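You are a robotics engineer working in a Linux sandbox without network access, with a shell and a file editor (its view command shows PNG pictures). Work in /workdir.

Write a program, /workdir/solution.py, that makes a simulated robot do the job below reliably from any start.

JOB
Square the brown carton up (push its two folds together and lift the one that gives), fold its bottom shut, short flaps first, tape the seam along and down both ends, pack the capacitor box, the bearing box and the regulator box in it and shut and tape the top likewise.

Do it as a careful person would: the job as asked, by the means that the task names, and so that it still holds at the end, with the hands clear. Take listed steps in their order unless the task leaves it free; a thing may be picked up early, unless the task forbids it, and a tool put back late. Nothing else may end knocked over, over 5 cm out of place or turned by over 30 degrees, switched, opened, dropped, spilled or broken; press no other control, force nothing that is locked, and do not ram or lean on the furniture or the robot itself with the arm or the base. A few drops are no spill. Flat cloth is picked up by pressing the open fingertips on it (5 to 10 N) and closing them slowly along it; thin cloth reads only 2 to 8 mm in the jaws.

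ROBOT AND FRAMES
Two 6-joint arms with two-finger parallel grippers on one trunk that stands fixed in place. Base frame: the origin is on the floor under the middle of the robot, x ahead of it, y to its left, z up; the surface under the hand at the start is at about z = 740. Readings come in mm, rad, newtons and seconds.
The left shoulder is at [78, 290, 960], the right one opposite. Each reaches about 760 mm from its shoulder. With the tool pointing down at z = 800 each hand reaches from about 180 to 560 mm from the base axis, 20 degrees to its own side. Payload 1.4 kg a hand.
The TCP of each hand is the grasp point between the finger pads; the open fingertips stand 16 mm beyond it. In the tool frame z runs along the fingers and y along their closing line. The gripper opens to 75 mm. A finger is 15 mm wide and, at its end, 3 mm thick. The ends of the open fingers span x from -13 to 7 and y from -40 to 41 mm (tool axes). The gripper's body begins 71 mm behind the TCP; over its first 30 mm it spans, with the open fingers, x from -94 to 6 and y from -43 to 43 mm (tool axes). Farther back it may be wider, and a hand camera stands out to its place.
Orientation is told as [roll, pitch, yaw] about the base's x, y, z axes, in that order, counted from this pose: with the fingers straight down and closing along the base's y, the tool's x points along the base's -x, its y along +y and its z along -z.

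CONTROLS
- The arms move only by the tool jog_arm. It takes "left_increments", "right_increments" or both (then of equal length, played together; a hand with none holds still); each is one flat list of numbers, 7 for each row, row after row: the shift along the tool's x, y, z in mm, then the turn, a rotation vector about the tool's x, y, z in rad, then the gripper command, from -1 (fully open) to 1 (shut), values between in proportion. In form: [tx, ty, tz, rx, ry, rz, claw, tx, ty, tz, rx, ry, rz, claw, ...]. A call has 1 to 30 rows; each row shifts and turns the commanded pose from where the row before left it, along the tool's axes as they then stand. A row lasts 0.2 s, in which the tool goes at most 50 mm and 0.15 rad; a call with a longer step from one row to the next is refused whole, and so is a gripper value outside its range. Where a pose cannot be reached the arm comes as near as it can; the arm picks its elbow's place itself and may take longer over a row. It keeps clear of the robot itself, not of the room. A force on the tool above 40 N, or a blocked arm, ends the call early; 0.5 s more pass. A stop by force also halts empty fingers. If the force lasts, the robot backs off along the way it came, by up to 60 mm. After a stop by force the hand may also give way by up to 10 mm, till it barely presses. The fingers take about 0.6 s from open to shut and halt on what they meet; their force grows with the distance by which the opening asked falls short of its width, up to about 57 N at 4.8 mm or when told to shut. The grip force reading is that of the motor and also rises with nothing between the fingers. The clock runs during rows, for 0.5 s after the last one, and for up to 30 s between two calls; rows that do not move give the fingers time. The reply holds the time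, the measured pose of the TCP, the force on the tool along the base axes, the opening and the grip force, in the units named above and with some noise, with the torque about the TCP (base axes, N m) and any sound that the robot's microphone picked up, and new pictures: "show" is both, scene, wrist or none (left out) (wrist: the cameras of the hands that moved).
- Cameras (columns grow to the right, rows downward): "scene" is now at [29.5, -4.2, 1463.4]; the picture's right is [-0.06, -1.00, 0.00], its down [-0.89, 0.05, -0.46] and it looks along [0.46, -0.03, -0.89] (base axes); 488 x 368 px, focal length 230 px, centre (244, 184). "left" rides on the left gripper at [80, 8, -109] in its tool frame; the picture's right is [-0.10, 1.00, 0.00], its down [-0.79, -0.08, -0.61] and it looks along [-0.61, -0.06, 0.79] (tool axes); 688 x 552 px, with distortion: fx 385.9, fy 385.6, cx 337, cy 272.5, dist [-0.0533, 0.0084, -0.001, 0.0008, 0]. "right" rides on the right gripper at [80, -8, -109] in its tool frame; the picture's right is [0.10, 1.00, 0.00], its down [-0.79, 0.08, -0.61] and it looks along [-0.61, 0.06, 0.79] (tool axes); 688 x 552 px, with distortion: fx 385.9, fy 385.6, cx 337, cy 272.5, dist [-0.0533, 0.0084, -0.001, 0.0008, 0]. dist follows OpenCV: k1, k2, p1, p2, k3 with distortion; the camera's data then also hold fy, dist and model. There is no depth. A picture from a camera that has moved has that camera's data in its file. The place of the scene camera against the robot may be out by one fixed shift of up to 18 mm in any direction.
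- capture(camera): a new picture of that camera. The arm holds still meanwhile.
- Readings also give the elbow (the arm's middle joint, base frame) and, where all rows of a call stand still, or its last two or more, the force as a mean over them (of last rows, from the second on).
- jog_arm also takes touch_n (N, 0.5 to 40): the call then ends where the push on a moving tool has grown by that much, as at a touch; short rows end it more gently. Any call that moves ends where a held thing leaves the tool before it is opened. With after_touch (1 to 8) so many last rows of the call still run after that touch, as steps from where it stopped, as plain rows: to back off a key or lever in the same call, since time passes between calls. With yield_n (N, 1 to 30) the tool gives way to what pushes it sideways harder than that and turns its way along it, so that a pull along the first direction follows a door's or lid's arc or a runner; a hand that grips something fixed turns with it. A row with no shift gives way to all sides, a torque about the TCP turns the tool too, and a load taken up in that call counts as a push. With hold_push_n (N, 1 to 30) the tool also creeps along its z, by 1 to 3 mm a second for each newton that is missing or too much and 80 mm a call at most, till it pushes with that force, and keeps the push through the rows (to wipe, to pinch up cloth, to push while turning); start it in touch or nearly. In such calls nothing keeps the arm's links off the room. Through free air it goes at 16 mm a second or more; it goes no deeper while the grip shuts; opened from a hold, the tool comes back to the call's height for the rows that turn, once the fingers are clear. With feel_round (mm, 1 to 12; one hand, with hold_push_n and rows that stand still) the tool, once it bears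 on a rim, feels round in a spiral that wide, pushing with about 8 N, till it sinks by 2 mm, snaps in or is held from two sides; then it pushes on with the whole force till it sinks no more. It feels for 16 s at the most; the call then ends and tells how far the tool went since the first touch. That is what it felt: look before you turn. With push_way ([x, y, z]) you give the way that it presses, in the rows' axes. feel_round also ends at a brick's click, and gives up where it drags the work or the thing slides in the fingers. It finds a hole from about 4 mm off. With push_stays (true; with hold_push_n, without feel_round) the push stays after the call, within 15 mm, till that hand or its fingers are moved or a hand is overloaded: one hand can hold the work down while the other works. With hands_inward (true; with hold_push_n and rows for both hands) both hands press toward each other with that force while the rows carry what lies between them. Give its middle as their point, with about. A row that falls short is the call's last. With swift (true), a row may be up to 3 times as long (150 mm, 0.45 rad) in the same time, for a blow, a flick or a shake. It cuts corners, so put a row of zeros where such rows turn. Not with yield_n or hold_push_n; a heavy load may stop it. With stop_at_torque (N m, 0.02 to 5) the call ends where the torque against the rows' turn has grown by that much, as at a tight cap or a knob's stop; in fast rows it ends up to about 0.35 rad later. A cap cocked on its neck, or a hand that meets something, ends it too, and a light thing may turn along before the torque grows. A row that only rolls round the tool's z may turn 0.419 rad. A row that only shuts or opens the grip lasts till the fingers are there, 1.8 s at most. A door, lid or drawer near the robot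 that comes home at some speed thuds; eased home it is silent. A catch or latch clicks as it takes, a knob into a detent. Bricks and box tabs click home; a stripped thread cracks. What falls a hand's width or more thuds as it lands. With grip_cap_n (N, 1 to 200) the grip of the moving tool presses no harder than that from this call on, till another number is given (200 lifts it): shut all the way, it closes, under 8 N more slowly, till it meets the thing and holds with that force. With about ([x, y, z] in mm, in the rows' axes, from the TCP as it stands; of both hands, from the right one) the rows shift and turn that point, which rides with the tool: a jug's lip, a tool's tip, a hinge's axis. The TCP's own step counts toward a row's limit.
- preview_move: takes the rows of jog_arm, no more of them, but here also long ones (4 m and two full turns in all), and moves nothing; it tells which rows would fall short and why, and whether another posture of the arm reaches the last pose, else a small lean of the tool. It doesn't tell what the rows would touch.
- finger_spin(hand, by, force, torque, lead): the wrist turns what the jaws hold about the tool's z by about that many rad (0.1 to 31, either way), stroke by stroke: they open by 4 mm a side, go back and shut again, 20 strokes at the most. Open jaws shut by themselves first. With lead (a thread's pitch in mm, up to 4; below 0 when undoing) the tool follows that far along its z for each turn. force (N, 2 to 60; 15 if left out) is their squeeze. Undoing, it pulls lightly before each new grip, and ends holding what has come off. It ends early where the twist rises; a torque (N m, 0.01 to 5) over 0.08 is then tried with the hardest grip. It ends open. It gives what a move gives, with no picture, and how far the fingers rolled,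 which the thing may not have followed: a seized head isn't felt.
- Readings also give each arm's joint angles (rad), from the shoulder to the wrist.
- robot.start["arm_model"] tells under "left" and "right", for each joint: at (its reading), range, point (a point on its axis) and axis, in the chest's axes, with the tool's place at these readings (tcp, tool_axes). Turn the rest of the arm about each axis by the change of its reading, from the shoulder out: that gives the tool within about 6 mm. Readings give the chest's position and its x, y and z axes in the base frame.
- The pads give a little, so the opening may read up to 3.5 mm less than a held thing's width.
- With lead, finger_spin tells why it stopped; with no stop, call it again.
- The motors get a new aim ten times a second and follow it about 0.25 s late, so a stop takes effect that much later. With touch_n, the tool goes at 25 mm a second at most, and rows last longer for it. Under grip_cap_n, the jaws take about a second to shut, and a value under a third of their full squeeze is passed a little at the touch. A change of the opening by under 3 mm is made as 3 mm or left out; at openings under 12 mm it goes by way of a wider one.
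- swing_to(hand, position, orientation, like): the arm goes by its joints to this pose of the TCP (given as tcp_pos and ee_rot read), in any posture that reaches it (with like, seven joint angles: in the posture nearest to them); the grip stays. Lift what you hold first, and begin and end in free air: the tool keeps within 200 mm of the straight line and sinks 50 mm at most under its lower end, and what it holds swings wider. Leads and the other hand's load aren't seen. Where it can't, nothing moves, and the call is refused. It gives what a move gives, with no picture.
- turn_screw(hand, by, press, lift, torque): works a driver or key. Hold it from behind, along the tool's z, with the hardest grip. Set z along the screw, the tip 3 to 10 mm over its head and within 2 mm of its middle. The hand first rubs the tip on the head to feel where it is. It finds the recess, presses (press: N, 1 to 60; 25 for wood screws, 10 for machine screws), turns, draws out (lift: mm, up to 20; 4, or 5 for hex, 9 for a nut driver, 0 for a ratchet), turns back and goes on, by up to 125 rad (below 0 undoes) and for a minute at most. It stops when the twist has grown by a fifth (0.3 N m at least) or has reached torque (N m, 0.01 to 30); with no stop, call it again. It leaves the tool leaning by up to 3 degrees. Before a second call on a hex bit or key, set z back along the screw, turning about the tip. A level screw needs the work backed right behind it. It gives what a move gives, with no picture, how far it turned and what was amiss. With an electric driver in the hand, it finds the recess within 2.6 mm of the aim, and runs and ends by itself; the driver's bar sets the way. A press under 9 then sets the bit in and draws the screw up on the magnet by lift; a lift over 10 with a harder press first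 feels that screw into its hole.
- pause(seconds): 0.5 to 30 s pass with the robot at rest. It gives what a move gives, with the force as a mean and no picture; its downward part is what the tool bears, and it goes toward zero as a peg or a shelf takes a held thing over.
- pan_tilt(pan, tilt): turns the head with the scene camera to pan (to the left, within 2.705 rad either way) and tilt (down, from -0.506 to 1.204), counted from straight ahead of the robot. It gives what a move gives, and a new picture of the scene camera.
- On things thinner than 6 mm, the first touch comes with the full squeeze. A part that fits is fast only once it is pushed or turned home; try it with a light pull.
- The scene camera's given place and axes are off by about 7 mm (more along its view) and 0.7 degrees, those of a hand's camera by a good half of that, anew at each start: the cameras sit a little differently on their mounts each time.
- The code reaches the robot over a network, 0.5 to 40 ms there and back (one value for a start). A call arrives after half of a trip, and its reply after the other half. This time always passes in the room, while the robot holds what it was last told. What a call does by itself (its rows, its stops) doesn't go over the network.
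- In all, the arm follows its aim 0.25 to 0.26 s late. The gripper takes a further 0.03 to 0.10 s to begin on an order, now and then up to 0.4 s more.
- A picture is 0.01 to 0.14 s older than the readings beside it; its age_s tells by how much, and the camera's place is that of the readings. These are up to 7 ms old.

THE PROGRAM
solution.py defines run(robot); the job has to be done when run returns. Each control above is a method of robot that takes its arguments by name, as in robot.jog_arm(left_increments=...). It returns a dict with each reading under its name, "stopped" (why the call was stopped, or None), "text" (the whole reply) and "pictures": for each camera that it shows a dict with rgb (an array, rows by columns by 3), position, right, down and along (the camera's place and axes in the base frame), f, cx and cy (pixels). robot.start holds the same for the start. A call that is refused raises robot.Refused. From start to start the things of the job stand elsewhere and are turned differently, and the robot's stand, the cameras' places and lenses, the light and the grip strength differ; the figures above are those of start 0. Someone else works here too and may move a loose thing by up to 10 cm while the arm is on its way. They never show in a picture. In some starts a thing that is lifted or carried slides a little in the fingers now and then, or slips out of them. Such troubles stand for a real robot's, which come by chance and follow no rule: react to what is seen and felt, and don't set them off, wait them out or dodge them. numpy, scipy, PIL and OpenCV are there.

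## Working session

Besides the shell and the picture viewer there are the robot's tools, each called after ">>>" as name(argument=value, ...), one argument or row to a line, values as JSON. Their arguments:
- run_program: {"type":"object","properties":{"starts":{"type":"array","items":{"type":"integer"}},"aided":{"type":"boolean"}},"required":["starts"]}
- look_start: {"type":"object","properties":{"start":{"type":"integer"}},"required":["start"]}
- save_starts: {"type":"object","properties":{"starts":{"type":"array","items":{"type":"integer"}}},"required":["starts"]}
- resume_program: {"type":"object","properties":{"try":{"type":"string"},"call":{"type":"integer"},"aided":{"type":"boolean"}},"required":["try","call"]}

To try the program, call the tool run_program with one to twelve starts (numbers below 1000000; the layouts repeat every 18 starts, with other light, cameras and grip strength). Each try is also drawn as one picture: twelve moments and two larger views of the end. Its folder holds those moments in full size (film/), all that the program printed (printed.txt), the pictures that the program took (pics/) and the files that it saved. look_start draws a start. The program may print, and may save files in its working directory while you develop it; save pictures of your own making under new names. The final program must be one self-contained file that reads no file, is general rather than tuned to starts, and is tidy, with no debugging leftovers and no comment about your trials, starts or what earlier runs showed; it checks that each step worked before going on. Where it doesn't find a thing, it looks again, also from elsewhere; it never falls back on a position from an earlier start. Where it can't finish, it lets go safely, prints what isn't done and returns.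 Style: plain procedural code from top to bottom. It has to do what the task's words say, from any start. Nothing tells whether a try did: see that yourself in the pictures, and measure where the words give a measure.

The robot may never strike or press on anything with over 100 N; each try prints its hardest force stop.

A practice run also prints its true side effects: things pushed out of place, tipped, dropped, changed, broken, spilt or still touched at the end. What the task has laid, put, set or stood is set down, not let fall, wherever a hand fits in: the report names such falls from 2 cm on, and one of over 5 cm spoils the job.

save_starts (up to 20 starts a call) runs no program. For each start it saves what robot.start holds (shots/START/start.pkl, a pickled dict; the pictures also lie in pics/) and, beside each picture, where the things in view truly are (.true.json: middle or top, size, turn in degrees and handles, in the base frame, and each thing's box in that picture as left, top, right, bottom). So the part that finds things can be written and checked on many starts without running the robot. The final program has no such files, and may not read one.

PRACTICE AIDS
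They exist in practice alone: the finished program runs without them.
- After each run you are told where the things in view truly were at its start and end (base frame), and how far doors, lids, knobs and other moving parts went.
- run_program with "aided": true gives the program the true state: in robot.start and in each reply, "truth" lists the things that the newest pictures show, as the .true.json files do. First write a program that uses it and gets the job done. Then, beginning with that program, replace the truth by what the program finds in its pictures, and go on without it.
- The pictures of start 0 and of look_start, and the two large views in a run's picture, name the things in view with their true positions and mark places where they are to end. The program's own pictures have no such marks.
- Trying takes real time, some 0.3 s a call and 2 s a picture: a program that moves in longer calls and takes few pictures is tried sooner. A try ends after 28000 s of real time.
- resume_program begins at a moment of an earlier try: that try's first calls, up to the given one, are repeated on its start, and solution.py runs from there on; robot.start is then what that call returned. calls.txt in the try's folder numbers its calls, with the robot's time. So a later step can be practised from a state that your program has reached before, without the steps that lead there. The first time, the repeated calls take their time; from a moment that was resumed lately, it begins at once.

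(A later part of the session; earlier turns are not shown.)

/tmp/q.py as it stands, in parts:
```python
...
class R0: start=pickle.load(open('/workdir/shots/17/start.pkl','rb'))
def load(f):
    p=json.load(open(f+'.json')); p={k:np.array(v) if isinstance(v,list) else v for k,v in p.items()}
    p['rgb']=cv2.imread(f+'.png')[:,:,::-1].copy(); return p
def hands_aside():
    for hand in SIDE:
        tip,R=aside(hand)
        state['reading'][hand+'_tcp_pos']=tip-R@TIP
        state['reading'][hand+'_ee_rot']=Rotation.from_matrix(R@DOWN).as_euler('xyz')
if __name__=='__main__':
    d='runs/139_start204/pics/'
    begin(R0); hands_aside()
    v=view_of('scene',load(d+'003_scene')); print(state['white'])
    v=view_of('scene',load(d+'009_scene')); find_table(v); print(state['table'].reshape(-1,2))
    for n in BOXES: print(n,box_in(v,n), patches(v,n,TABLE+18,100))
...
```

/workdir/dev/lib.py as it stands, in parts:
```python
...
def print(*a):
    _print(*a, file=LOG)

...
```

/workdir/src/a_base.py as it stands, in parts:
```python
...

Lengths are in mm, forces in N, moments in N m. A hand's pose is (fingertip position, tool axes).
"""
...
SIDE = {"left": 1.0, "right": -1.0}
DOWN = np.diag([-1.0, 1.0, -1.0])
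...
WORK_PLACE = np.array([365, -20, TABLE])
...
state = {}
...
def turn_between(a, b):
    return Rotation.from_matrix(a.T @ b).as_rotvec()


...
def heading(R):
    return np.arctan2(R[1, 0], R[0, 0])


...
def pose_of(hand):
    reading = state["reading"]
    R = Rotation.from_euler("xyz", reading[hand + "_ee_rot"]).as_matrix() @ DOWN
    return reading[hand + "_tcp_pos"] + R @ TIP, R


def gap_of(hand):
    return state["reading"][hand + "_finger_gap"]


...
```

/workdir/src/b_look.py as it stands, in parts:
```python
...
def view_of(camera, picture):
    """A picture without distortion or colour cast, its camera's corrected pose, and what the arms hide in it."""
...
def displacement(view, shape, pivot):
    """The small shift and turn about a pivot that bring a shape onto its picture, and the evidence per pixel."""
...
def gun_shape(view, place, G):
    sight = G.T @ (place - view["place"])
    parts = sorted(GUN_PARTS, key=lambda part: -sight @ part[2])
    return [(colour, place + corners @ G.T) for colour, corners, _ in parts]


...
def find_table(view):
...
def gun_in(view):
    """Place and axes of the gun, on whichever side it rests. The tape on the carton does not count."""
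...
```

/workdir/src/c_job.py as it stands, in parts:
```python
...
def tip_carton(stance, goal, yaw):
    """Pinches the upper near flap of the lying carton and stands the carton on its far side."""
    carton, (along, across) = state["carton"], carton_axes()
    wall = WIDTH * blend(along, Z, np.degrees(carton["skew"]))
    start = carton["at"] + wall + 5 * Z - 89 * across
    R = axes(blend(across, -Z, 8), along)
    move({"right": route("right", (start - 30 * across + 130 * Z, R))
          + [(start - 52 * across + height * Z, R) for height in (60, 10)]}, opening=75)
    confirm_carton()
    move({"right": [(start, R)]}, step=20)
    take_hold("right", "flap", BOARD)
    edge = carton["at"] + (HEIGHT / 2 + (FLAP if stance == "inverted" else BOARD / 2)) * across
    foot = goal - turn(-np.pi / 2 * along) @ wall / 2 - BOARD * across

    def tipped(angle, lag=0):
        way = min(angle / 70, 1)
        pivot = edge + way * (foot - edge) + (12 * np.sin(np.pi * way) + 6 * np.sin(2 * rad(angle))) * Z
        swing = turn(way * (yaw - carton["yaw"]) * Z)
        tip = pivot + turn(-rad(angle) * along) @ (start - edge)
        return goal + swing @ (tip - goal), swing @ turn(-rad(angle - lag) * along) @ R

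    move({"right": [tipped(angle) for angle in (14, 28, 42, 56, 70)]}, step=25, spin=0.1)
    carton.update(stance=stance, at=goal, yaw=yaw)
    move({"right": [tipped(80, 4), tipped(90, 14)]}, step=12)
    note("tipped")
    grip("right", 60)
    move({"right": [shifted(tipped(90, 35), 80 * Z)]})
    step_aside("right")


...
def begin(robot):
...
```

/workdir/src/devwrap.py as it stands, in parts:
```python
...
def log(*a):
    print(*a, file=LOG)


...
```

View /workdir/pics/s.png

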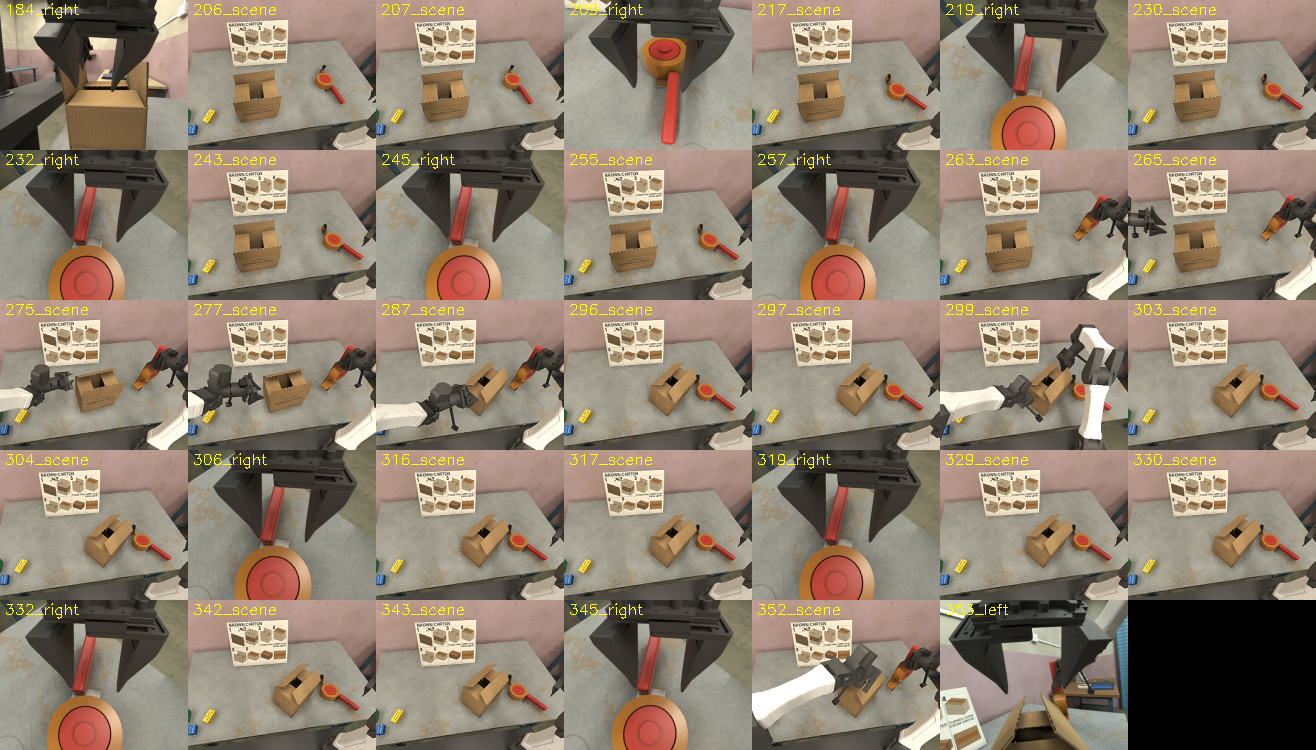

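```bash
cd /workdir; sed -n '/^def gun_grasp/,/^def seam_top/p' src/c_job.py; sed -n 208,256p runs/139_start199/calls.txt | awk '{printf "%s %s %s;", $1,$2,substr($4,1,3)}'
```

```text
def gun_grasp(place, yaw):
    return place + turn(yaw * Z) @ GUN_GRASP[0], turn(yaw * Z) @ GUN_GRASP[1]


def gun_near(place, yaw):
    return np.linalg.norm((state["gun"][0] - place)[:2]) < 32 and abs(wrapped(heading(state["gun"][1]) - yaw)) < rad(13)


def handle_of(G):
    """Where the resting gun is taken, in its own frame: farther back where the roll stands high before the fingers."""
    return GUN_HANDLE - 25 * X * (G[2, 0] > 0.05)


def lead_gun(path):
    """Takes the resting gun by its handle at the first pose, leads it through the others and lets go."""
    move({"right": route("right", above("right", path[0], 130)) + [above("right", path[0], 75)]}, opening=62)
    offset = gun_offset()
    path = [shifted(pose, offset + max(TABLE + 10 - pose[0][2], 0) * Z) for pose in path]
    move({"right": [shifted(path[0], 40 * Z), path[0]]}, step=20)
    note("at handle", (pose_of("right")[0] - path[0][0]).round(), np.degrees(turn_between(path[0][1], pose_of("right")[1])).round())
    take_hold("right", "tape gun's handle", 36, leeway=19)
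    move({"right": [loaded("right", pose, 3 * Z) for pose in path] + path[-1:]}, step=20, spin=0.1)
    grip("right", 70)
    back = shifted(path[-1], -40 * path[-1][1][:, 2])
    move({"right": [above("right", back, height) for height in (10, 60)]})
    step_aside("right")


def clear_of_roll(pose):
    (place, G), spheres = state["gun"], hand_spheres("right", pose, 30)
    x, y, z = ((spheres[:, :3] - place) @ G - GUN_HUB).T
    room = np.hypot(np.maximum(np.hypot(x, y) - 55, 0), np.maximum(abs(z) - GUN_HALF, 0)) - spheres[:, 3]
    return all(room > 0.11 * np.linalg.norm(spheres[:, :3] - pose[0], axis=1))


def shift_gun(goal, goal_yaw):
    """Slides the gun to a place and turns it toward a direction as far as the wrist allows, or draws it nearer."""
    place, G = state["gun"]
    shift, hub, choices = (goal - place) * (1, 1, 0), place + G @ GUN_HUB, []
    for lean, way, share in itertools.product((0, -10, 10, -20, 20), (1, -1), np.linspace(0, 1, 9)):
        path = []
        for t in np.linspace(0, 1, 6):
            swing = turn(t * share * wrapped(goal_yaw - heading(G)) * Z)
            handle = place + t * (shift + 12 * unit(shift)) + swing @ G @ handle_of(G)
            out = outward("right", handle)
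            pointing = blend(-Z, unit(out), lean + np.interp(np.linalg.norm(out), (460, 680), (0, 50)))
            path.append((handle + 15 * pointing, axes(pointing, way * swing @ G @ X * (1, 1, 0))))
        if clear_of_roll(path[0]) and all(reachable("right", pose, 0.04) for pose in path):
            choices.append((share - abs(lean) / 25, path))
    if choices:
        lead_gun(max(choices, key=lambda choice: choice[0])[1])
    else:
        way = ((340, -480, 0) - hub) * (1, 1, 0)
        draw_nearer("right", hub + (hub[2] - TABLE) * Z, way * min(90 / np.linalg.norm(way), 1), 10)


def roll_gun_over():
    """Rolls the gun about its handle, away from the carton: from its face onto its edge, or off its edge."""
    place, G = state["gun"]
    axis, path = unit(G @ X * (1, 1, 0)), []
    start = axes(blend(-Z, axis, 15 + 25 * max(-G[2, 0], 0)), -axis)
    for angle in rad(np.linspace(0, 72 if G[2, 2] < -0.5 else 54, 7)):
        origin, rolled = resting_gun(turn(angle * axis) @ G, (*(place + 20 * angle * axis)[:2], 0))
        R = turn(angle * axis) @ start
        path.append((origin + rolled @ handle_of(G) + 10 * R[:, 2], R))
    lead_gun(path)


def bring_gun(site):
    """Gets the gun to lie right side up at a site."""
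    for _ in range(10):
        locate_gun()
        face_up = state["gun"][1][2, 2] > 0.5
        goal = site if face_up else GUN_ROLLING_SITE
        if not gun_near(*goal):
            shift_gun(*goal)
        elif face_up:
            return
        else:
            roll_gun_over()
    raise RuntimeError("the tape gun does not come to its place")


def carrying_gun(pose, force=0 * Z):
    """The aim that holds the gun at the hand's pose and presses its roller with a force."""
    G = pose[1] @ state["gun in hand"][1].T
    origin = pose[0] - G @ state["gun in hand"][0]
    moment = np.cross(G @ (ROLLER - GUN_BALANCE), force) / 1000
    return loaded("right", pose, GUN_WEIGHT * Z + force, origin + G @ GUN_BALANCE, moment)


def gun_aim(roller, along, lean, force=0 * Z):
    """The aim for the gun upright on its roller, with its handle leaning against the carton's direction."""
    down = blend(-Z, along, lean)
    G = axes(np.cross(down, blend(along, Z, lean)), down)
    tip, R = state["gun in hand"]
    return carrying_gun((roller + G @ (tip - ROLLER), G @ R), force)


def gun_waiting(height=45):
    return gun_aim(vec(450, -485, TABLE + height), turn(rad(-70) * Z) @ X, 0)


def gun_spheres(pose):
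    spheres = np.array([(*GUN_HUB + 30 * blend(X, Y, angle), 30) for angle in range(0, 360, 45)]
                       + [(x, y, z, 13) for x, y in ((141, -50), (125, -24)) for z in (-17, 17)])
    return np.c_[pose[0] + (spheres[:, :3] - state["gun in hand"][0]) @ GUN_GRASP[1] @ pose[1].T, spheres[:, 3]]


def gun_rising(pose):
    """Aims that turn the gun from lying to upright, no higher than it takes to clear table and carton."""
    carton, aims = state["carton"], []
    bulk = LENGTH + 10, WIDTH + 10, rim_height() - TABLE + FLAP * np.cos(rad(min(carton["flaps"].values())))
    start, end = (solve_arm("right", aim)[0] for aim in (carrying_gun(shifted(pose, 50 * Z)), gun_waiting()))
    for q in np.linspace(start, end, 11)[1:-1]:
        aim = arm_chain("right", q)[-1]
        for lift in range(0, 260, 10):
            spheres = gun_spheres(shifted(aim, (lift - 40) * Z))
            lowest = (spheres[:, 2] - spheres[:, 3]).min()
            room = min(lowest - TABLE + 5, clearance(spheres, carton["at"], carton["yaw"], bulk))
            if room > 30 or not reachable("right", shifted(aim, (lift + 10) * Z), -0.1):
                break
        aims.append(shifted(aim, lift * Z))
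    return [carrying_gun(shifted(pose, 50 * Z))] + aims + [gun_waiting()]


def take_gun():
    if "right" in state["holding"]:
        return
    bring_gun(GUN_REST)
    pose = gun_grasp(state["gun"][0], heading(state["gun"][1]))
    move({"right": route("right", shifted(pose, 100 * Z)) + [shifted(pose, 70 * Z)]}, opening=60)
    pose = shifted(pose, gun_offset())
    move({"right": [shifted(pose, 55 * Z), pose]}, step=20)
    settle("right", pose)
    take_hold("right", "tape gun's handle", 23)
    state["gun in hand"] = GUN_GRASP
    note("gun held")
    move({"right": [carrying_gun(shifted(pose, 10 * Z))] + gun_rising(pose)}, step=30)


def rest_gun():
    if "right" in state["holding"]:
        pose = gun_grasp(*GUN_REST)
        state["gun in hand"] = state["gun in hand"][0], GUN_GRASP[1]
        move({"right": gun_rising(pose)[::-1]}, step=30)
        move({"right": [carrying_gun(shifted(pose, 20 * Z)), pose]}, step=12)
        grip("right", 60)
        del state["gun in hand"]
        move({"right": [shifted(pose, 100 * Z)]})
        step_aside("right")
    bring_gun(GUN_REST)


def return_gun():
    bring_gun(state["gun home"])


# ---------------------------------------------------------------- taping

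def seam_top():
208 283.6 cap;209 284.6 jog;210 285.6 jog;211 286.5 jog;212 287.8 jog;213 290.9 jog;214 291.6 jog;215 292.6 jog;216 293.3 jog;217 294.2 jog;218 294.3 cap;219 298.3 jog;220 298.3 cap;221 299.4 jog;222 300.3 jog;223 301.3 jog;224 302.0 jog;225 305.1 jog;226 305.9 jog;227 306.8 jog;228 307.5 jog;229 308.5 jog;230 308.5 cap;231 312.5 jog;232 312.5 cap;233 314.4 jog;234 315.1 jog;235 316.2 jog;236 322.8 jog;237 324.1 jog;238 324.1 cap;239 328.3 jog;240 328.3 cap;241 329.7 jog;242 330.6 jog;243 332.9 jog;244 338.5 jog;245 345.0 pau;246 348.1 jog;247 349.1 jog;248 350.0 jog;249 350.0 cap;250 352.2 jog;251 352.2 cap;252 353.6 jog;253 354.5 jog;254 356.4 jog;255 362.6 jog;256 369.1 pau;
```

```bash
cd /workdir; cat > /tmp/q6.py <<'E'
exec(open('/tmp/q.py').read().replace("__name__=='__main__'","0"))
np.set_printoptions(precision=2,suppress=True)
def set_hand(hand,p,gap):
    s=SIDE[hand]; A=np.column_stack([(-0.10*s,1,0),(-0.79,-0.08*s,-0.61),(-0.61,-0.06*s,0.79)]); u,_,v=np.linalg.svd(A); A=u@v
    R=np.column_stack([p['right'],p['down'],p['along']])@A.T
    state['reading'][hand+'_tcp_pos']=p['position']-R@(80,8*s,-109); state['reading'][hand+'_finger_gap']=gap
    state['reading'][hand+'_ee_rot']=Rotation.from_matrix(R@DOWN).as_euler('xyz')
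if __name__=='__main__':
  d='runs/139_start199/pics/'
  begin(R0); hands_aside()
  view_of('scene',load(d+'003_scene')); v=view_of('scene',load(d+'009_scene')); find_table(v); view_of('right',load(d+'011_right'))
  state['carton'].update(stance='inverted',at=WORK_PLACE,skew=np.pi/2)
  for a,b in ((217,219),(230,232),(243,245),(255,257),(304,306),(317,319),(330,332),(343,345)):
    hands_aside(); state['gun']=gun_in(view_of('scene',load(d+f'{a}_scene')))
    p=load(d+f'{b}_right'); set_hand('right',p,60); v=view_of('right',p)
    sh,tw,share=displacement(v,gun_shape(v,*state['gun']),pose_of('right')[0])
    print(state['gun'][0],np.degrees(heading(state['gun'][1])).round(),sh,np.linalg.norm(sh).round(),np.degrees(turn_between(np.eye(3),tw)).round(),round(share,2))
E
python3 /tmp/q6.py; python3 - <<'E'
import re,glob,numpy as np,collections
D=collections.defaultdict(list)
for f in glob.glob('/workdir/runs/09*/log.txt')+glob.glob('/workdir/runs/1*/log.txt'):
    for l in open(f):
        m=re.match(r'\s*\d+ offset (.*?) \[(.*?)\] \[(.*?)\] (\S+)',l)
        if m: D[m[1]].append((np.linalg.norm([float(x) for x in m[2].split()]),float(m[4])))
for k,v in D.items():
    v=np.array(v); print(k,len(v),np.percentile(v[:,0],[50,90,97,100]).round(),np.percentile(v[:,1],[0,3,10,50]).round(2))
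E
grep -n "offset_in(" src/*.py
```

```text
[ 384.56 -521.26  769.  ] 35.0 [ -2.66 -43.94   4.24] 44.0 [-5. -8. -4.] 0.7
[ 384.53 -520.93  769.  ] 34.0 [ -6.53 -41.     5.86] 42.0 [-11. -15.  -3.] 0.7
[ 384.59 -520.73  769.  ] 34.0 [ -2.75 -45.08   5.68] 46.0 [-6. -8. -3.] 0.69
[ 384.6  -521.21  769.  ] 34.0 [ -1.77 -46.68   0.3 ] 47.0 [-3. -9. -3.] 0.7
[ 383.16 -497.34  769.  ] 35.0 [ -2.45 -43.04   4.63] 43.0 [-5. -7. -4.] 0.7
[ 383.16 -497.29  769.  ] 34.0 [ -2.71 -42.45   4.55] 43.0 [-6. -9. -3.] 0.7
[ 383.38 -497.45  769.  ] 34.0 [ -4.51 -40.02   5.94] 41.0 [ -9. -10.  -4.] 0.7
[ 383.44 -497.59  769.  ] 34.0 [ -4.45 -38.37   8.71] 40.0 [-10. -11.  -4.] 0.68
carton left 755 [ 8. 15. 20. 32.] [0.37 0.43 0.52 0.75]
carton right 314 [ 8. 15. 16. 18.] [0.55 0.61 0.64 0.69]
tape gun right 626 [ 9. 15. 18. 24.] [0.19 0.49 0.59 0.73]
src/b_look.py:365:def offset_in(view, hand, thing, shape, limit, pivot=0 * Z):
src/b_look.py:386:    return offset_in(view, hand, "carton", known_carton(), 35, pivot)
src/b_look.py:421:    return offset_in(view, "right", "tape gun", gun_shape(view, *state["gun"]), 28)[0]
src/c_job.py:686:    return offset_in(view, "left", "carton", shape, 40)
```

```bash
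cd /workdir/src; sed -i 's/gun_shape(view, \*state\["gun"\]), 28)/gun_shape(view, *state["gun"]), 42)/' b_look.py; NODRY=1 ./mk
```

```text
(no output)
```

>>> run_program(
  starts=[199,204,206],
  aided=true,
)

```text
start 199: the program ran to its end; ended at 972 s after 646 calls; force stops 0; side effects: none; picture: runs/152_start199/film.png
truly, at the start (base frame, mm): brown carton middle [445.0, -152.0, 742.0], turned -88.0 degrees; capacitor box middle [353.0, 257.0, 758.0], turned 151.0 degrees; brown carton inside top [401.0, -153.0, 818.0], turned -88.0 degrees; bearing box middle [486.0, 185.0, 754.0], turned -122.0 degrees; regulator box middle [378.0, 42.0, 762.0], turned 155.0 degrees; brown carton front bottom flap middle [356.0, -155.0, 742.0], turned to 0.0 degrees (shut 90.0, open 0.0); brown carton left bottom flap middle [359.0, -119.0, 748.0], turned to 0.0 degrees (shut 90.0, open 0.0); brown carton back bottom flap middle [361.0, -304.0, 751.0], turned to 0.0 degrees (shut 90.0, open 0.0); brown carton left wall middle [444.0, -116.0, 748.0], turned to 2.0 degrees (shut 90.0, open 0.0); brown carton back wall middle [450.0, -301.0, 751.0], turned to 178.0 degrees (shut 90.0, open 0.0); brown carton left top flap middle [529.0, -114.0, 748.0], turned to 0.0 degrees (shut 90.0, open 0.0); brown carton front top flap middle [534.0, -149.0, 742.0], turned to 0.0 degrees (shut 90.0, open 0.0); brown carton back top flap middle [539.0, -298.0, 751.0], turned to 0.0 degrees (shut 90.0, open 0.0); red tape gun middle [467.0, -522.0, 769.0], turned 9.0 degrees
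truly, at the end (base frame, mm): brown carton middle [510.0, -75.0, 792.0], turned -90.0 degrees; red tape gun middle [468.0, -520.0, 769.0], turned 11.0 degrees; brown carton left wall middle [433.0, 33.0, 792.0], turned to 87.6 degrees (shut 90.0, open 0.0); brown carton right wall middle [433.0, -190.0, 792.0], turned to 87.6 degrees (shut 90.0, open 0.0); brown carton left top flap middle [435.0, -5.0, 839.0], turned to 90.7 degrees (shut 90.0, open 0.0)
truly, parts that move: brown carton front bottom flap turns from 90 (shut) to 0 (open) degrees: 0 at the start, -9.4 to 90.3 on the way, 90.1 at the end; brown carton left bottom flap turns from 90 (shut) to 0 (open) degrees: 0 at the start, 0 to 172 on the way, 89.7 at the end; brown carton back bottom flap turns from 90 (shut) to 0 (open) degrees: 0 at the start, -5.7 to 90.3 on the way, 90.1 at the end; brown carton left wall turns from 90 (shut) to 0 (open) degrees: 2 at the start, 2 to 135 on the way, 87.6 at the end; brown carton back wall turns from 90 (shut) to 0 (open) degrees: 178 at the start, 45 to 178 on the way, 92.4 at the end; brown carton left top flap turns from 90 (shut) to 0 (open) degrees: 0 at the start, 0 to 167.7 on the way, 90.7 at the end; brown carton front top flap turns from 90 (shut) to 0 (open) degrees: 0 at the start, -5.4 to 90.4 on the way, 90.3 at the end; brown carton back top flap turns from 90 (shut) to 0 (open) degrees: 0 at the start, -6 to 90.5 on the way, 90.4 at the end

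start 204: the program ran to its end; ended at 937 s after 642 calls; force stops 0; side effects: none; picture: runs/152_start204/film.png
truly, at the start (base frame, mm): brown carton middle [375.0, -150.0, 742.0], turned -81.0 degrees; capacitor box middle [348.0, 160.0, 758.0], turned -73.0 degrees; brown carton inside top [331.0, -157.0, 818.0], turned -81.0 degrees; bearing box middle [414.0, 45.0, 754.0], turned 22.0 degrees; regulator box middle [502.0, 148.0, 762.0], turned 177.0 degrees; brown carton left wall middle [369.0, -115.0, 748.0], turned to 2.0 degrees (shut 90.0, open 0.0); brown carton back wall middle [399.0, -298.0, 751.0], turned to 178.0 degrees (shut 90.0, open 0.0); brown carton front bottom flap middle [287.0, -164.0, 742.0], turned to 0.0 degrees (shut 90.0, open 0.0); brown carton front top flap middle [463.0, -135.0, 742.0], turned to 0.0 degrees (shut 90.0, open 0.0); brown carton left bottom flap middle [285.0, -129.0, 748.0], turned to 0.0 degrees (shut 90.0, open 0.0); brown carton left top flap middle [453.0, -101.0, 748.0], turned to 0.0 degrees (shut 90.0, open 0.0); brown carton back bottom flap middle [311.0, -312.0, 751.0], turned to 0.0 degrees (shut 90.0, open 0.0); brown carton back top flap middle [487.0, -283.0, 751.0], turned to 0.0 degrees (shut 90.0, open 0.0); carton leaflet middle [707.0, -111.0, 873.0], turned -91.0 degrees
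truly, at the end (base frame, mm): brown carton middle [513.0, -67.0, 792.0], turned -89.0 degrees; red tape gun middle [535.0, -585.0, 769.0], turned 19.0 degrees; brown carton left wall middle [433.0, 40.0, 792.0], turned to 87.4 degrees (shut 90.0, open 0.0); brown carton left top flap middle [436.0, 2.0, 836.0], turned to 94.6 degrees (shut 90.0, open 0.0)
truly, parts that move: brown carton left wall turns from 90 (shut) to 0 (open) degrees: 2 at the start, 2 to 135 on the way, 87.4 at the end; brown carton back wall turns from 90 (shut) to 0 (open) degrees: 178 at the start, 45 to 178 on the way, 92.6 at the end; brown carton front bottom flap turns from 90 (shut) to 0 (open) degrees: 0 at the start, -10.1 to 90.4 on the way, 90.2 at the end; brown carton front top flap turns from 90 (shut) to 0 (open) degrees: 0 at the start, -5.8 to 90.4 on the way, 90.4 at the end; brown carton left bottom flap turns from 90 (shut) to 0 (open) degrees: 0 at the start, 0 to 172 on the way, 90 at the end; brown carton left top flap turns from 90 (shut) to 0 (open) degrees: 0 at the start, 0 to 172 on the way, 94.6 at the end; brown carton back bottom flap turns from 90 (shut) to 0 (open) degrees: 0 at the start, -10.7 to 90.4 on the way, 90.1 at the end; brown carton back top flap turns from 90 (shut) to 0 (open) degrees: 0 at the start, -4.8 to 90.3 on the way, 90.3 at the end

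start 206: the program ran to its end; ended at 1061 s after 687 calls; force stops 0; side effects: none; picture: runs/152_start206/film.png
truly, at the start (base frame, mm): brown carton middle [539.0, -193.0, 742.0], turned -103.0 degrees; capacitor box middle [351.0, -29.0, 758.0], turned 142.0 degrees; brown carton inside top [496.0, -183.0, 818.0], turned -103.0 degrees; bearing box middle [372.0, 69.0, 754.0], turned 58.0 degrees; regulator box middle [543.0, 102.0, 762.0], turned -100.0 degrees; brown carton front bottom flap middle [453.0, -173.0, 742.0], turned to 0.0 degrees (shut 90.0, open 0.0); brown carton left bottom flap middle [464.0, -140.0, 748.0], turned to 0.0 degrees (shut 90.0, open 0.0); brown carton back bottom flap middle [418.0, -319.0, 751.0], turned to 0.0 degrees (shut 90.0, open 0.0); brown carton right bottom flap middle [414.0, -354.0, 744.0], turned to -0.0 degrees (shut 90.0, open 0.0); brown carton left wall middle [547.0, -159.0, 748.0], turned to 2.0 degrees (shut 90.0, open 0.0); brown carton back wall middle [505.0, -339.0, 751.0], turned to 178.0 degrees (shut 90.0, open 0.0); brown carton left top flap middle [630.0, -179.0, 748.0], turned to 0.0 degrees (shut 90.0, open 0.0); brown carton front top flap middle [626.0, -214.0, 742.0], turned to 0.0 degrees (shut 90.0, open 0.0); brown carton back top flap middle [591.0, -360.0, 751.0], turned to 0.0 degrees (shut 90.0, open 0.0)
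truly, at the end (base frame, mm): brown carton middle [519.0, -75.0, 792.0], turned -91.0 degrees; brown carton left wall middle [443.0, 36.0, 792.0], turned to 88.4 degrees (shut 90.0, open 0.0)
truly, parts that move: brown carton front bottom flap turns from 90 (shut) to 0 (open) degrees: 0 at the start, -11.5 to 90.3 on the way, 90.1 at the end; brown carton left bottom flap turns from 90 (shut) to 0 (open) degrees: 0 at the start, 0 to 166.3 on the way, 89.8 at the end; brown carton back bottom flap turns from 90 (shut) to 0 (open) degrees: 0 at the start, -3.3 to 90.3 on the way, 90.1 at the end; brown carton right bottom flap turns from 90 (shut) to 0 (open) degrees: -0 at the start, -0.1 to 156.1 on the way, 89.7 at the end; brown carton left wall turns from 90 (shut) to 0 (open) degrees: 2 at the start, 2 to 135 on the way, 88.4 at the end; brown carton back wall turns from 90 (shut) to 0 (open) degrees: 178 at the start, 45 to 178 on the way, 91.6 at the end; brown carton left top flap turns from 90 (shut) to 0 (open) degrees: 0 at the start, -2.6 to 165.6 on the way, 90 at the end; brown carton front top flap turns from 90 (shut) to 0 (open) degrees: 0 at the start, -2.5 to 90.3 on the way, 90.3 at the end
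```

```bash
cd /workdir; grep -E "!!|##|failed|== end|spread \|.*t[fb]" runs/152*/log.txt | cut -c10-190; grep -c " v " runs/152*/log.txt; grep -E " v |offset tape" runs/152_start199/log.txt | cut -c1-70 | head -24
```

```text
start199/log.txt:  ## 278 ['heard: snap']
start199/log.txt:  ## 284 ['heard: thud']
start199/log.txt:  ## 577 ['heard: snap, rip']
start199/log.txt:  ## 578 ['heard: rip, rip']
start199/log.txt:  ## 614 ['heard: snap, rip']
start199/log.txt:  ## 615 ['heard: snap']
start199/log.txt:  646 == end t=972 real=1001 | w=88 tl=91 [433. -79. 792.] yaw -90
start204/log.txt:  ## 261 ['heard: snap']
start204/log.txt:  518 !! the tape gun does not sit in the hand as it was taken 41.9 18.2 | w=87 tb=90 tf=90 tl=95 tr=91 [ 418. -264.  792.] yaw -56
start204/log.txt:  ## 573 ['heard: snap, rip']
start204/log.txt:  ## 608 ['heard: snap']
start204/log.txt:  642 == end t=937 real=985 | w=87 tl=95 [436. -72. 792.] yaw -89
start206/log.txt:  ## 43 ['stopped in row 8 (left hand): the held thing left the tool; the commanded pose is now the measured one']
start206/log.txt:  44 !! what was held slipped out of the fingers 0.0 0.0 | w=2  [ 522. -267.  746.] yaw -103
start206/log.txt:  ## 225 ['heard: thud', 'stopped in row 9 (right hand): the held thing left the tool; the commanded pose is now the measured one']
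start206/log.txt:  225 !! what was held slipped out of the fingers 0.0 0.0 | w=87 bb=46 bf=43 br=89 [ 391. -170.  866.] yaw -59
start206/log.txt:  ## 362 ['heard: snap']
start206/log.txt:  ## 623 ['heard: snap, rip']
start206/log.txt:  ## 654 ['heard: rip, snap, rip']
start206/log.txt:  ## 655 ['heard: snap']
start206/log.txt:  687 == end t=1060 real=1082 | w=88  [442. -76. 792.] yaw -91
runs/152_start199/log.txt:16
runs/152_start204/log.txt:2
runs/152_start206/log.txt:2
  v gun 13 f409 [-7. 17.  0. -1.] [0. 0. 1.] [467.0, -522.0, 769.0] 9.
  v gun 159 f409 [-7. 17.  0. -1.] [0. 0. 1.] [467.0, -522.0, 769.0] 9
  161 offset tape gun right [  4. -19.   4.] [-6. -3. -3.] 0.79 [371. 
  v gun 168 f409 [-7. 17.  0.  1.] [0. 0. 1.] [385.0, -553.0, 769.0] 3
  170 offset tape gun right [  3. -26.   4.] [ -7. -10.  -3.] 0.69 [37
  v carton 198 [-1.  2. -1. -9.]
  v gun 206 f409 [-6. 19.  0.  2.] [0. 0. 1.] [384.0, -532.0, 769.0] 3
  v carton 209 [-3.  3. -2. -9.]
  v gun 214 f409 [-6. 19.  0.  0.] [0. 0. 1.] [384.0, -532.0, 769.0] 3
  216 offset tape gun right [  4. -27.   4.] [-5. -8. -3.] 0.69 [ 407.
  v gun 295 f409 [-6. 18.  0.  1.] [0. 0. 1.] [449.0, -495.0, 769.0] 3
  297 offset tape gun right [ 16. -11.   2.] [-16.  -1.  -5.] 0.88 [ 4
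  v gun 304 f409 [-6. 18.  0. -0.] [0. 0. 1.] [387.0, -553.0, 769.0] 3
  v carton 319 [-50.   8.   0.  -3.]
  v gun 503 f409 [-8. 19.  0.  0.] [0. 0. 1.] [387.0, -553.0, 769.0] 3
  505 offset tape gun right [  5. -26.   4.] [-6. -8. -3.] 0.71 [366. 
  v carton 533 [-8. 12. -0.  2.]
  v gun 541 f409 [-6. 18.  0. -0.] [0. 0. 1.] [387.0, -531.0, 769.0] 3
  v gun 549 f409 [-6. 17.  0. -0.] [0. 0. 1.] [387.0, -531.0, 769.0] 3
  551 offset tape gun right [  5. -26.   4.] [-5. -7. -2.] 0.7 [ 405. 
  v gun 629 f409 [-6. 18.  0.  0.] [0. 0. 1.] [382.0, -530.0, 769.0] 3
  v gun 637 f409 [-6. 18.  0. -1.] [0. 0. 1.] [382.0, -530.0, 769.0] 3
  639 offset tape gun right [  8. -25.  -2.] [-2. -2. -1.] 0.84 [433. 
```

```bash
cd /workdir; awk '{n=($1=="##")?$2:$1} n+0>=266 && n+0<=312' runs/152_start199/log.txt | cut -c1-150; sed -n '/^def roll(/,/^def lay_on_side/p' src/c_job.py; ls runs/152_start199/c0{27,28,29}*
```

```text
  266 roll [-113.   -4.   54.    0.    7.] [ 0.  3. -6.] heard: rip [ 408. -263.] roller [-112.    3.   -6.] lean 54 true [-105.   -0.   12.]
  267 roll [-121.   -4.   54.    0.    7.] [ 0.  2. -6.]  [ 408. -263.] roller [-138.    9.  -21.] lean 50 true [-132.    5.   -5.]
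  268 roll [-134.  -33.   60.    0.    0.] [ 1. -2. -8.]  [ 408. -263.] roller [-139.    9.  -29.] lean 59 true [-131.   15.  -14.]
  272 roll [-134.  -33.   60.    3.    0.] [ 1. -1. -8.] heard: rip [ 408. -264.] roller [-132.    2.  -31.] lean 60 true [-126.   13.  -15.]
  273 roll [-127.  -35.   60.    7.    0.] [  1.   2. -10.]  [ 419. -266.] roller [-130.   -3.  -32.] lean 62 true [-125.    8.  -14.]
  274 roll [-115.  -48.   60.    7.    0.] [  1.   2. -13.] heard: rip [ 427. -270.] roller [-129.    4.  -42.] lean 61 true [-125.   14.  -27.]
  275 roll [-107.  -62.   60.    7.    0.] [  1.   2. -12.] heard: rip [ 430. -272.] roller [-129.    5.  -62.] lean 60 true [-125.   17.  -47.]
  276 roll [-105.  -68.   44.    4.    0.] [ 1. -2. -9.]  [ 430. -272.] roller [-133.   16.  -72.] lean 43 true [-125.   20.  -65.]
  277 roll [-105.  -68.   44.    4.    0.] [ 1. -4. -7.]  [ 430. -272.] roller [-134.   11.  -71.] lean 43 true [-124.   13.  -63.]
  ## 278 ['heard: snap']
  278 roll [-105.  -71.   36.    4.    0.] [  1.  -8. -11.] heard: snap [ 430. -272.] roller [-136.   15.  -63.] lean 35 true [-128.   17.  -59.]
  279 roll [-105.  -71.   36.    4.    0.] [  1. -11. -16.] heard: snap [ 430. -272.] roller [-136.   15.  -63.] lean 35 true [-127.   17.  -59.]
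  280 roll [-105.  -71.   36.    4.    0.] [  1. -14. -22.] heard: snap [ 430. -272.] roller [-137.   14.  -62.] lean 35 true [-127.   16.  -58.]
  281 roll [-140.   50.   25.    0.    0.] [  3. -12. -15.]  [ 430. -273.] roller [-167.    5.   41.] lean 24 true [-150.    0.   43.]
  282 roll [-140.   50.   25.    0.    0.] [  4. -11. -13.]  [ 430. -273.] roller [-166.    7.   48.] lean 24 true [-155.    3.   49.]
  ## 284 ['heard: thud']
  288 tape [31. 31. 32. 31. 32. 32. 32. 31. 31. 30. 46. 29. 26.] [ 429. -273.]
  288 == lay the tape gun down after the bottom t=436 real=446 | w=87 bb=90 bf=90 bl=90 br=90 [ 429. -273.  866.] yaw -47
  297 offset tape gun right [ 16. -11.   2.] [-16.  -1.  -5.] 0.88 [ 454. -271.]
  298 at handle [-0. -5. 10.] [-0. -0. -0.] | w=87 bb=90 bf=90 bl=90 br=90 [ 454. -271.  866.] yaw -44
  304 == slide the carton back after the bottom t=467 real=470 | w=87 bb=90 bf=90 bl=90 br=90 [ 454. -271.  866.] yaw -44
  311 == lay the carton on its side t=482 real=482 | w=87 bl=90 br=90 [438. -76. 866.] yaw -88
def roll(*stations):
    """Runs the roller through stations: place along the seam, height over it, lean, and the push both ways.

    The roller is steered back onto the last station in those directions in which it does not bear on the carton.
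    """
    along, (place, height, _, push, press) = carton_axes()[0], stations[-1]
    goal, free = vec(place, 0, height), vec(0, 0.5, not press) if push or press else np.ones(3)
    frame, heard = turn(state["carton"]["yaw"] * Z), ""
    for way in (stations, stations[-1:], stations[-1:]):
        aims = [gun_aim(seam_top() + frame @ (state["steering"] + (place, 0, height)), along, lean,
                        push * along - press * Z) for place, height, lean, push, press in way]
        heard += move({"right": aims}, step=10)
        error = free * (goal - roller_at())
        state["steering"] = np.clip(state["steering"] + 0.7 * error, -35, 35)
        note("roll", np.round(stations[-1]), state["steering"].round(), heard)
        if abs(error).max() < 5:
            break
    return heard


def long_flap_shape(side, angle):
    along, across = carton_axes()
    board = prism(itertools.product((-LENGTH / 2, LENGTH / 2), (-BOARD / 2, BOARD / 2)), 0, FLAP)
    return "card", long_hinge(side) + board @ vec(along, across, blend(Z, -side * across, angle))


def seam_offset():
    """Where the left camera sees the seam. Gaping long flaps stand out against the dark gap between the short ones."""
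    view = look("left")
    middle = seam_top() + vec(*itertools.product(np.linspace(-60, 60, 15), repeat=2)) @ carton_axes()
    angle = CREASED if np.sum(sample(view, likeness(view, "shade"), middle)) > 0.04 * len(middle) else 90.0
    state["carton"]["flaps"].update(near=angle, far=angle)
    gap = seam_top() + vec(*itertools.product((FLAP - LENGTH / 2, LENGTH / 2 - FLAP), (-70, 70))) @ carton_axes()
    shape = known_carton() + [("shade", gap), long_flap_shape(1, angle), long_flap_shape(-1, angle)]
    return offset_in(view, "left", "carton", shape, 40)


def flap_stands(view, side):
    """A long flap that a finger has missed fills the space above the top beside the left hand."""
    beside = vec(*itertools.product(range(60, 101, 4), range(0, 37, 4))) @ vec(side * carton_axes()[1], Z)
    filled = sample(view, np.maximum(likeness(view, "card"), likeness(view, "shade")), pose_of("left")[0] + beside)
    note("filled", side, float(np.sum(filled) / len(beside)))
    return np.sum(filled) > 0.6 * len(beside)


def press_flaps():
    """Comes down astride both long flaps with the open left hand and holds them shut."""
    carton, (along, across) = state["carton"], carton_axes()
    spot = seam_top() - 40 * along
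    R = above("left", (spot, axes(along - Z, -along)), 90)[1]
    move({"left": route("left", (spot - 90 * along + 105 * Z, R)) + [(spot - 35 * along + 95 * Z, R)]}, opening=75)
    confirm_carton()
    shift, twist = seam_offset()
    spot += shift - shift @ along * along + (state["seam correction"] - 2) * across
    R = turn(turn_between(np.eye(3), twist) @ along * along) @ R
    move({"left": [(spot + 84 * Z, R)]}, step=20)
    settle("left", (spot + 84 * Z, R))

    # The jaws close as the flaps go down, so that the fingertips need not slide on them.
    for height, force, opening in ((44, 1, 75), (38, 2.5, 62), (30, 4, 52), (18, 7, 45), (0, 18, 42)):
        move({"left": [loaded("left", (spot + height * Z, R), force * (0.1 * along - Z))]}, step=12, opening=opening)
    note("pressed", turn(-carton["yaw"] * Z) @ (pose_of("left")[0] - spot))
    spot -= carton["at"]
    carton.update(carton_in(look("scene"), flaps=SHUT) or {})

    # After a miss, the next try keeps more to that side.
    view, tip = look("left"), pose_of("left")[0]
    near, far = (int(flap_stands(view, side)) for side in (-1, 1))
    state["seam correction"] = 7 * (far - near)
    off = abs(vec(across, Z) @ (tip - carton["at"] - spot)).max()
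    require(near + far == 0 and off < 15, "the long flaps did not shut")


def sight_gun():
    """Measures how the gun sits in the fingers."""
    view, (tip, R) = look("scene"), pose_of("right")
    G = R @ state["gun in hand"][1].T
    seated, slid = ((grasp, *displacement(view, gun_shape(view, tip - G @ grasp, G), tip))
                    for grasp in (GUN_GRASP[0], GUN_GRASP[0] - 70 * X))
    grasp, shift, twist, share = slid if slid[3] > seated[3] + 0.04 else seated
    G = twist @ G
    state["gun in hand"] = grasp - G.T @ shift, G.T @ R
    note("sighted", share)
    require(share > 0.18 and not gun_has_slid(), "the tape gun does not sit in the hand as it was taken")


def gun_has_slid():
    return "gun in hand" in state and (GUN_GRASP[0] - state["gun in hand"][0]) @ X > 40


def sight_roller():
    """Measures where the roller is on the half-taped seam, and moves the carton's place to match."""
    view, carton, (tip, R), (grasp, Q) = look("scene"), state["carton"], pose_of("right"), state["gun in hand"]
    top = seam_top()[2]
    strip = prism(itertools.product((-60, LENGTH / 2 + BOARD), (-24, 24)), top, top)

    def shape(numbers):
        x, y, yaw = numbers[:3]
        G = turn(numbers[5:]) @ R @ Q.T
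        return (carton_shape(carton, (x, y, yaw, carton["skew"])) + [("tape", strip @ turn(yaw * Z).T + (x, y, 0))]
                + gun_shape(view, vec(*numbers[3:5], top + 12) - G @ ROLLER, G))

    guess = vec(*carton["at"][:2], carton["yaw"], *(tip + R @ Q.T @ (ROLLER - grasp))[:2], 0, 0, 0)
    numbers = fit(view, shape, guess, (7, 7, 0.04, 7, 7, 0.06, 0.06, 0.06), 0.0005)[0]
    seen = vec(*numbers[3:5] - numbers[:2], 0) @ turn(numbers[2] * Z)
    note("sighted", "roller", seen[:2].round(), roller_at()[:2].round())
    carton["at"] = carton["at"] + np.clip(roller_at() - seen, -20, 20)[:2] @ carton_axes()


def feel_far_wall():
    """Corrects the carton's place by the roller that bears on its far end wall."""
    error = roller_at()[0] - 121
    require(abs(error) < 30, "the far end wall was missed")
    state["carton"]["at"] = state["carton"]["at"] + error * carton_axes()[0]


def start_tape():
    """Sticks the tape low on the far end wall and rolls it up and onto the seam."""
    (along, _), top = carton_axes(), seam_top()
    move({"right": [gun_waiting(top[2] - TABLE), gun_aim(top + 160 * along + 5 * Z, along, -8)]})
    sight_gun()
    state["steering"] = np.zeros(3)
    roll((155, -58, -10, 0, 0))
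    first = roll((135, -58, -10, 0, 0), (120, -58, -10, -3.5, 0))
    feel_far_wall()
    first += roll((121, -58, -10, -6, 0), (121, -50, -10, -6, 0), (121, -40, -10, -6, 0))
    feel_far_wall()
    heard = roll((121, -30, -9, -6, 0), (121, -20, -7, -6, 0), (121, -18, -6, -2, 0))

    # The roller climbs in small steps till it slips in over the corner, and then dabs its way over the flaps' ends.
    for height in range(-12, 31, 6):
        heard += roll((117 - height / 3, height, -4, -1.8, 0))
        if roller_at()[0] < 100:
            break
    require(roller_at()[0] < 100, "a long flap stands up")
    require("rip" in first + heard, "the tape did not take")
    level = roller_at()[2]
    for place in (99, 86):
        heard += roll((place, level + 2, -3, 0, 0), (place, level - 3, -3, 0, 6))
    level = roller_at()[2]
    heard += roll((70, level, -1, -1, 7))
    require(roller_at()[0] < 95, "the roller caught on the carton's edge")
    heard += roll((50, level, 0, -1, 8), (35, level, 0, -1, 10))
    state["carton"]["flaps"].update(SHUT)
    return heard


def hold_down(place, offset):
    """Sets the shut left fingers on the carton, at a place along the seam and an offset beyond it."""
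    along, across = carton_axes()
    hold = (seam_top() + place * along + offset * across,
            axes(blend(blend(along, -across, 47), -Z, 25), -Z) @ turn(rad(-70) * Z))
    now = pose_of("left")
    move({"left": [now, shifted(now, 30 * Z - 20 * along)]})
    move({"left": route("left", shifted(hold, 25 * Z))}, opening=0)
    move({"left": [hold, loaded("left", hold, -13 * Z)]}, step=15)


def finish_tape():
    """Rolls on along the seam, leans the blade clear, feels for the near edge and rolls down the wall."""
    level, heard = roller_at()[2] + 3, ""
    for place, lean, pull in ((0, 4, -1), (-30, 9, -1), (-52, 14, -0.5), (-58, 28, 0), (-63, 41, 0), (-68, 54, 0)):
        heard += roll((place, level, lean, pull, 7))
    sight_roller()

    # The gun veers away from the robot at the wall. After a run that left a gap, the allowance for that is varied.
    state["carton"]["at"] = state["carton"]["at"] - (5, 13, -3)[state["faulty runs"] % 3] * carton_axes()[1]
    start, _, level = roller_at()
    for place in np.arange(start - 8, -170, -8):
        heard += roll((place, level, 54, 0, 7))
        if roller_at()[2] < level - 11:
            break
    wall = roller_at()[0] + 3
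    require(-175 < wall < -95, "the near end wall was missed")
    heard += roll((wall - 2, level - 16, 57, 0, 0), (wall - 2, level - 29, 60, 0, 0))
    hold_down(-40, 12)
    for depth, push in ((29, 3), (31, 7), (44, 7)):
        heard += roll((roller_at()[0] + 2, level - depth, 60, push, 0))
    roll((roller_at()[0] + 2, level - 58, 60, 7, 0))
    return heard


def cut_tape():
    """Tips the blade against the wall."""
    wall, _, height = roller_at()
    cut = any("snap" in roll((wall, height - (60 - lean) / 3, lean, 4, 0)) for lean in (44, 36, 28, 20, 12))
    roll((wall - 35, -45, 25, 0, 0), (wall - 35, 50, 25, 0, 0))
    return cut


def tape_shown():
    """The share of the seam and of the near end's upper part on which the head camera sees tape."""
    view, (along, across), top = look("scene"), carton_axes(), seam_top()
    line = vec(*[top + place * along for place in range(-100, 101, 20)],
               *[top - (LENGTH / 2 + BOARD) * along - depth * Z for depth in (15, 30)])
    tape, card = (sample(view, view["hsv"][..., 1], line - offset * across) for offset in (0, 50))
    note("tape", (100 * (tape - card)).round())
    return np.mean(tape - card > 0.1)


def withdraw_gun():
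    (along, _), top = carton_axes(), seam_top()
    if roller_at()[1] > -100:
        over = gun_aim(top + max(roller_at()[0], 0) * along + 60 * Z, along, 10)
        move({"right": [over, gun_waiting(top[2] + 60 - TABLE)]})
    move({"right": [gun_waiting()]})
    restore_aim("right")


def tape_seam():
    """Holds the long flaps shut and runs the tape up the far end, along the seam and down the near end."""
    look_at_carton()
    if not carton_near(TAPE_SITE, 10):
        step_aside("left")
        rest_gun()
        slide_carton(TAPE_SITE)
    if gun_has_slid():
        rest_gun()
    take_gun()
    press_flaps()
    heard = start_tape()
    hold_down(-65, 55)
    heard += finish_tape()
    cut = cut_tape()
    withdraw_gun()
    now = pose_of("left")
    move({"left": [now, shifted(now, 50 * Z - 30 * carton_axes()[0])]})
    step_aside("left")
    look_at_carton()
    taped = tape_shown() == 1 and cut and "snap" not in heard
    state["faulty runs"] = 0 if taped else state["faulty runs"] + 1
    require(taped, "the tape does not run from end to end")


# ---------------------------------------------------------------- turning over and packing

def lay_on_side():
runs/152_start199/c0287_scene.png
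runs/152_start199/c0288_scene.png
runs/152_start199/c0295_scene.png
runs/152_start199/c0297_right.pngls: cannot access 'runs/152_start199/c027*': No such file or directory
```

```bash
cd /workdir; cat > /tmp/m.py <<'E'
import sys,cv2,numpy as np
fs=sys.argv[1:]
ims=[cv2.resize(cv2.imread(f)[60:290,170:450] if 'scene' in f else cv2.imread(f)[::-1,::-1],(420,345),interpolation=cv2.INTER_CUBIC) for f in fs]
cv2.imwrite('/workdir/pics/s.png',np.hstack(ims))
E
python3 /tmp/m.py runs/152_start199/c0287_scene.png runs/152_start199/c0295_scene.png runs/152_start199/c0297_right.png; grep -h "thud" runs/1[0-3]*/log.txt | wc -l;  grep -B2 -A1 "thud'\]" runs/1[0-3]*/log.txt | grep -A1 -E "roll \[-1[3-9]" | grep thud
```

```text
14
```

View /workdir/pics/s.png

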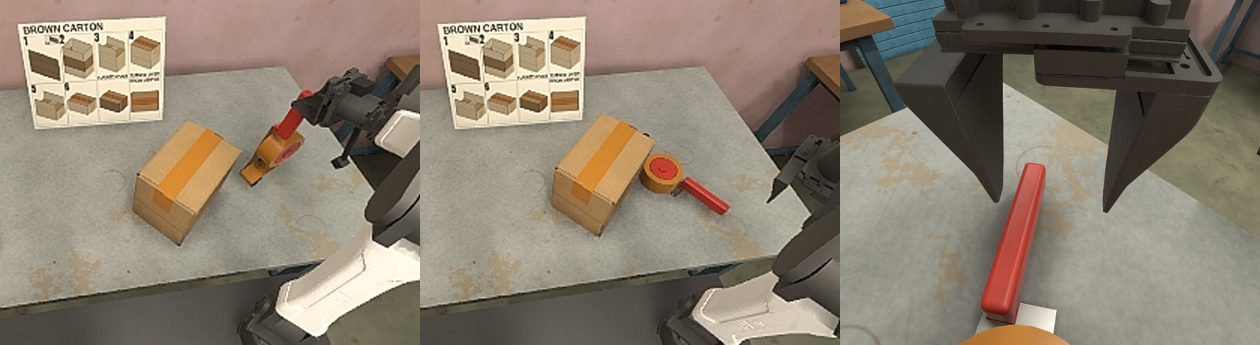

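```bash
cd /workdir/src; ./mkfinal; awk 'length>120' ../solution.py; python3 -m pyflakes ../solution.py 2>&1 | head; diff ../dev/final_139.py ../solution.py; cp ../solution.py ../dev/final_153.py; mkdir -p ../dev/src_153; cp *.py ../dev/src_153
```

```text
 1815 11209 84955 ../solution.py
python3.13: No module named pyflakes
53c53
< COLOURS = {"card": (31, 11, 0.22), "tape": (29, 10, 0.54), "red": (2, 14, 0.42), "capacitor box": (50, 11, 0.36),
---
> COLOURS = {"card": (31, 11, 0.22), "tape": (29, 10, 0.54), "red": (2, 14, 0.42), "capacitor box": (60, 21, 0.36),
311c311
< def raised(hand, azimuth, reach):
---
> def raised(hand, azimuth, reach, lean=0.3):
313c313,314
<     return leaned_into_reach(hand, (vec(60, 300 * SIDE[hand], 1000) + reach * swing @ X, swing @ turn(-0.3 * Y) @ DOWN))
---
>     tip = vec(60, 300 * SIDE[hand], 1000) + reach * swing @ X
>     return leaned_into_reach(hand, (tip, swing @ turn(-lean * Y) @ DOWN))
621,622c622,623
<     for azimuth in (0, -30, -55, 40):
<         move({hand: route(hand, raised(hand, SIDE[hand] * azimuth, 420))}, opening=75)
---
>     for azimuth, reach, lean in ((5, 230, 0), (-45, 230, 0), (-55, 420, 0.3), (-20, 420, 0.3), (40, 330, 0.1)):
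>         move({hand: route(hand, raised(hand, SIDE[hand] * azimuth, reach, lean))}, opening=75)
747c748
<     return offset_in(view, "right", "tape gun", gun_shape(view, *state["gun"]), 28)[0]
---
>     return offset_in(view, "right", "tape gun", gun_shape(view, *state["gun"]), 42)[0]
1094a1096,1107
> def spread_far_flap(hand, hinge, R):
>     """Bends the far long flap outward with a fingertip, above a point on its hinge."""
>     across = carton_axes()[1]
> 
>     def at(angle, rise=0, force=0):
>         return loaded(hand, (hinge + 55 * blend(Z, across, angle) + rise * Z, R), force * across)
> 
>     move({hand: [above(hand, state["aim"][hand], 25), at(-35, 65)]}, opening=0)
>     move({hand: [at(-35), at(0), at(28, force=3)]}, step=15)
>     move({hand: [at(-20), at(-20, 60)]}, step=25)
> 
> 
1137a1151,1154
> 
>     # A short flap that hardly moves is barred by a far flap that leans in.
>     if angle < 25:
>         spread_far_flap(pusher, hinge - 55 * out + (WIDTH + BOARD) / 2 * across, push(100)[1])
```

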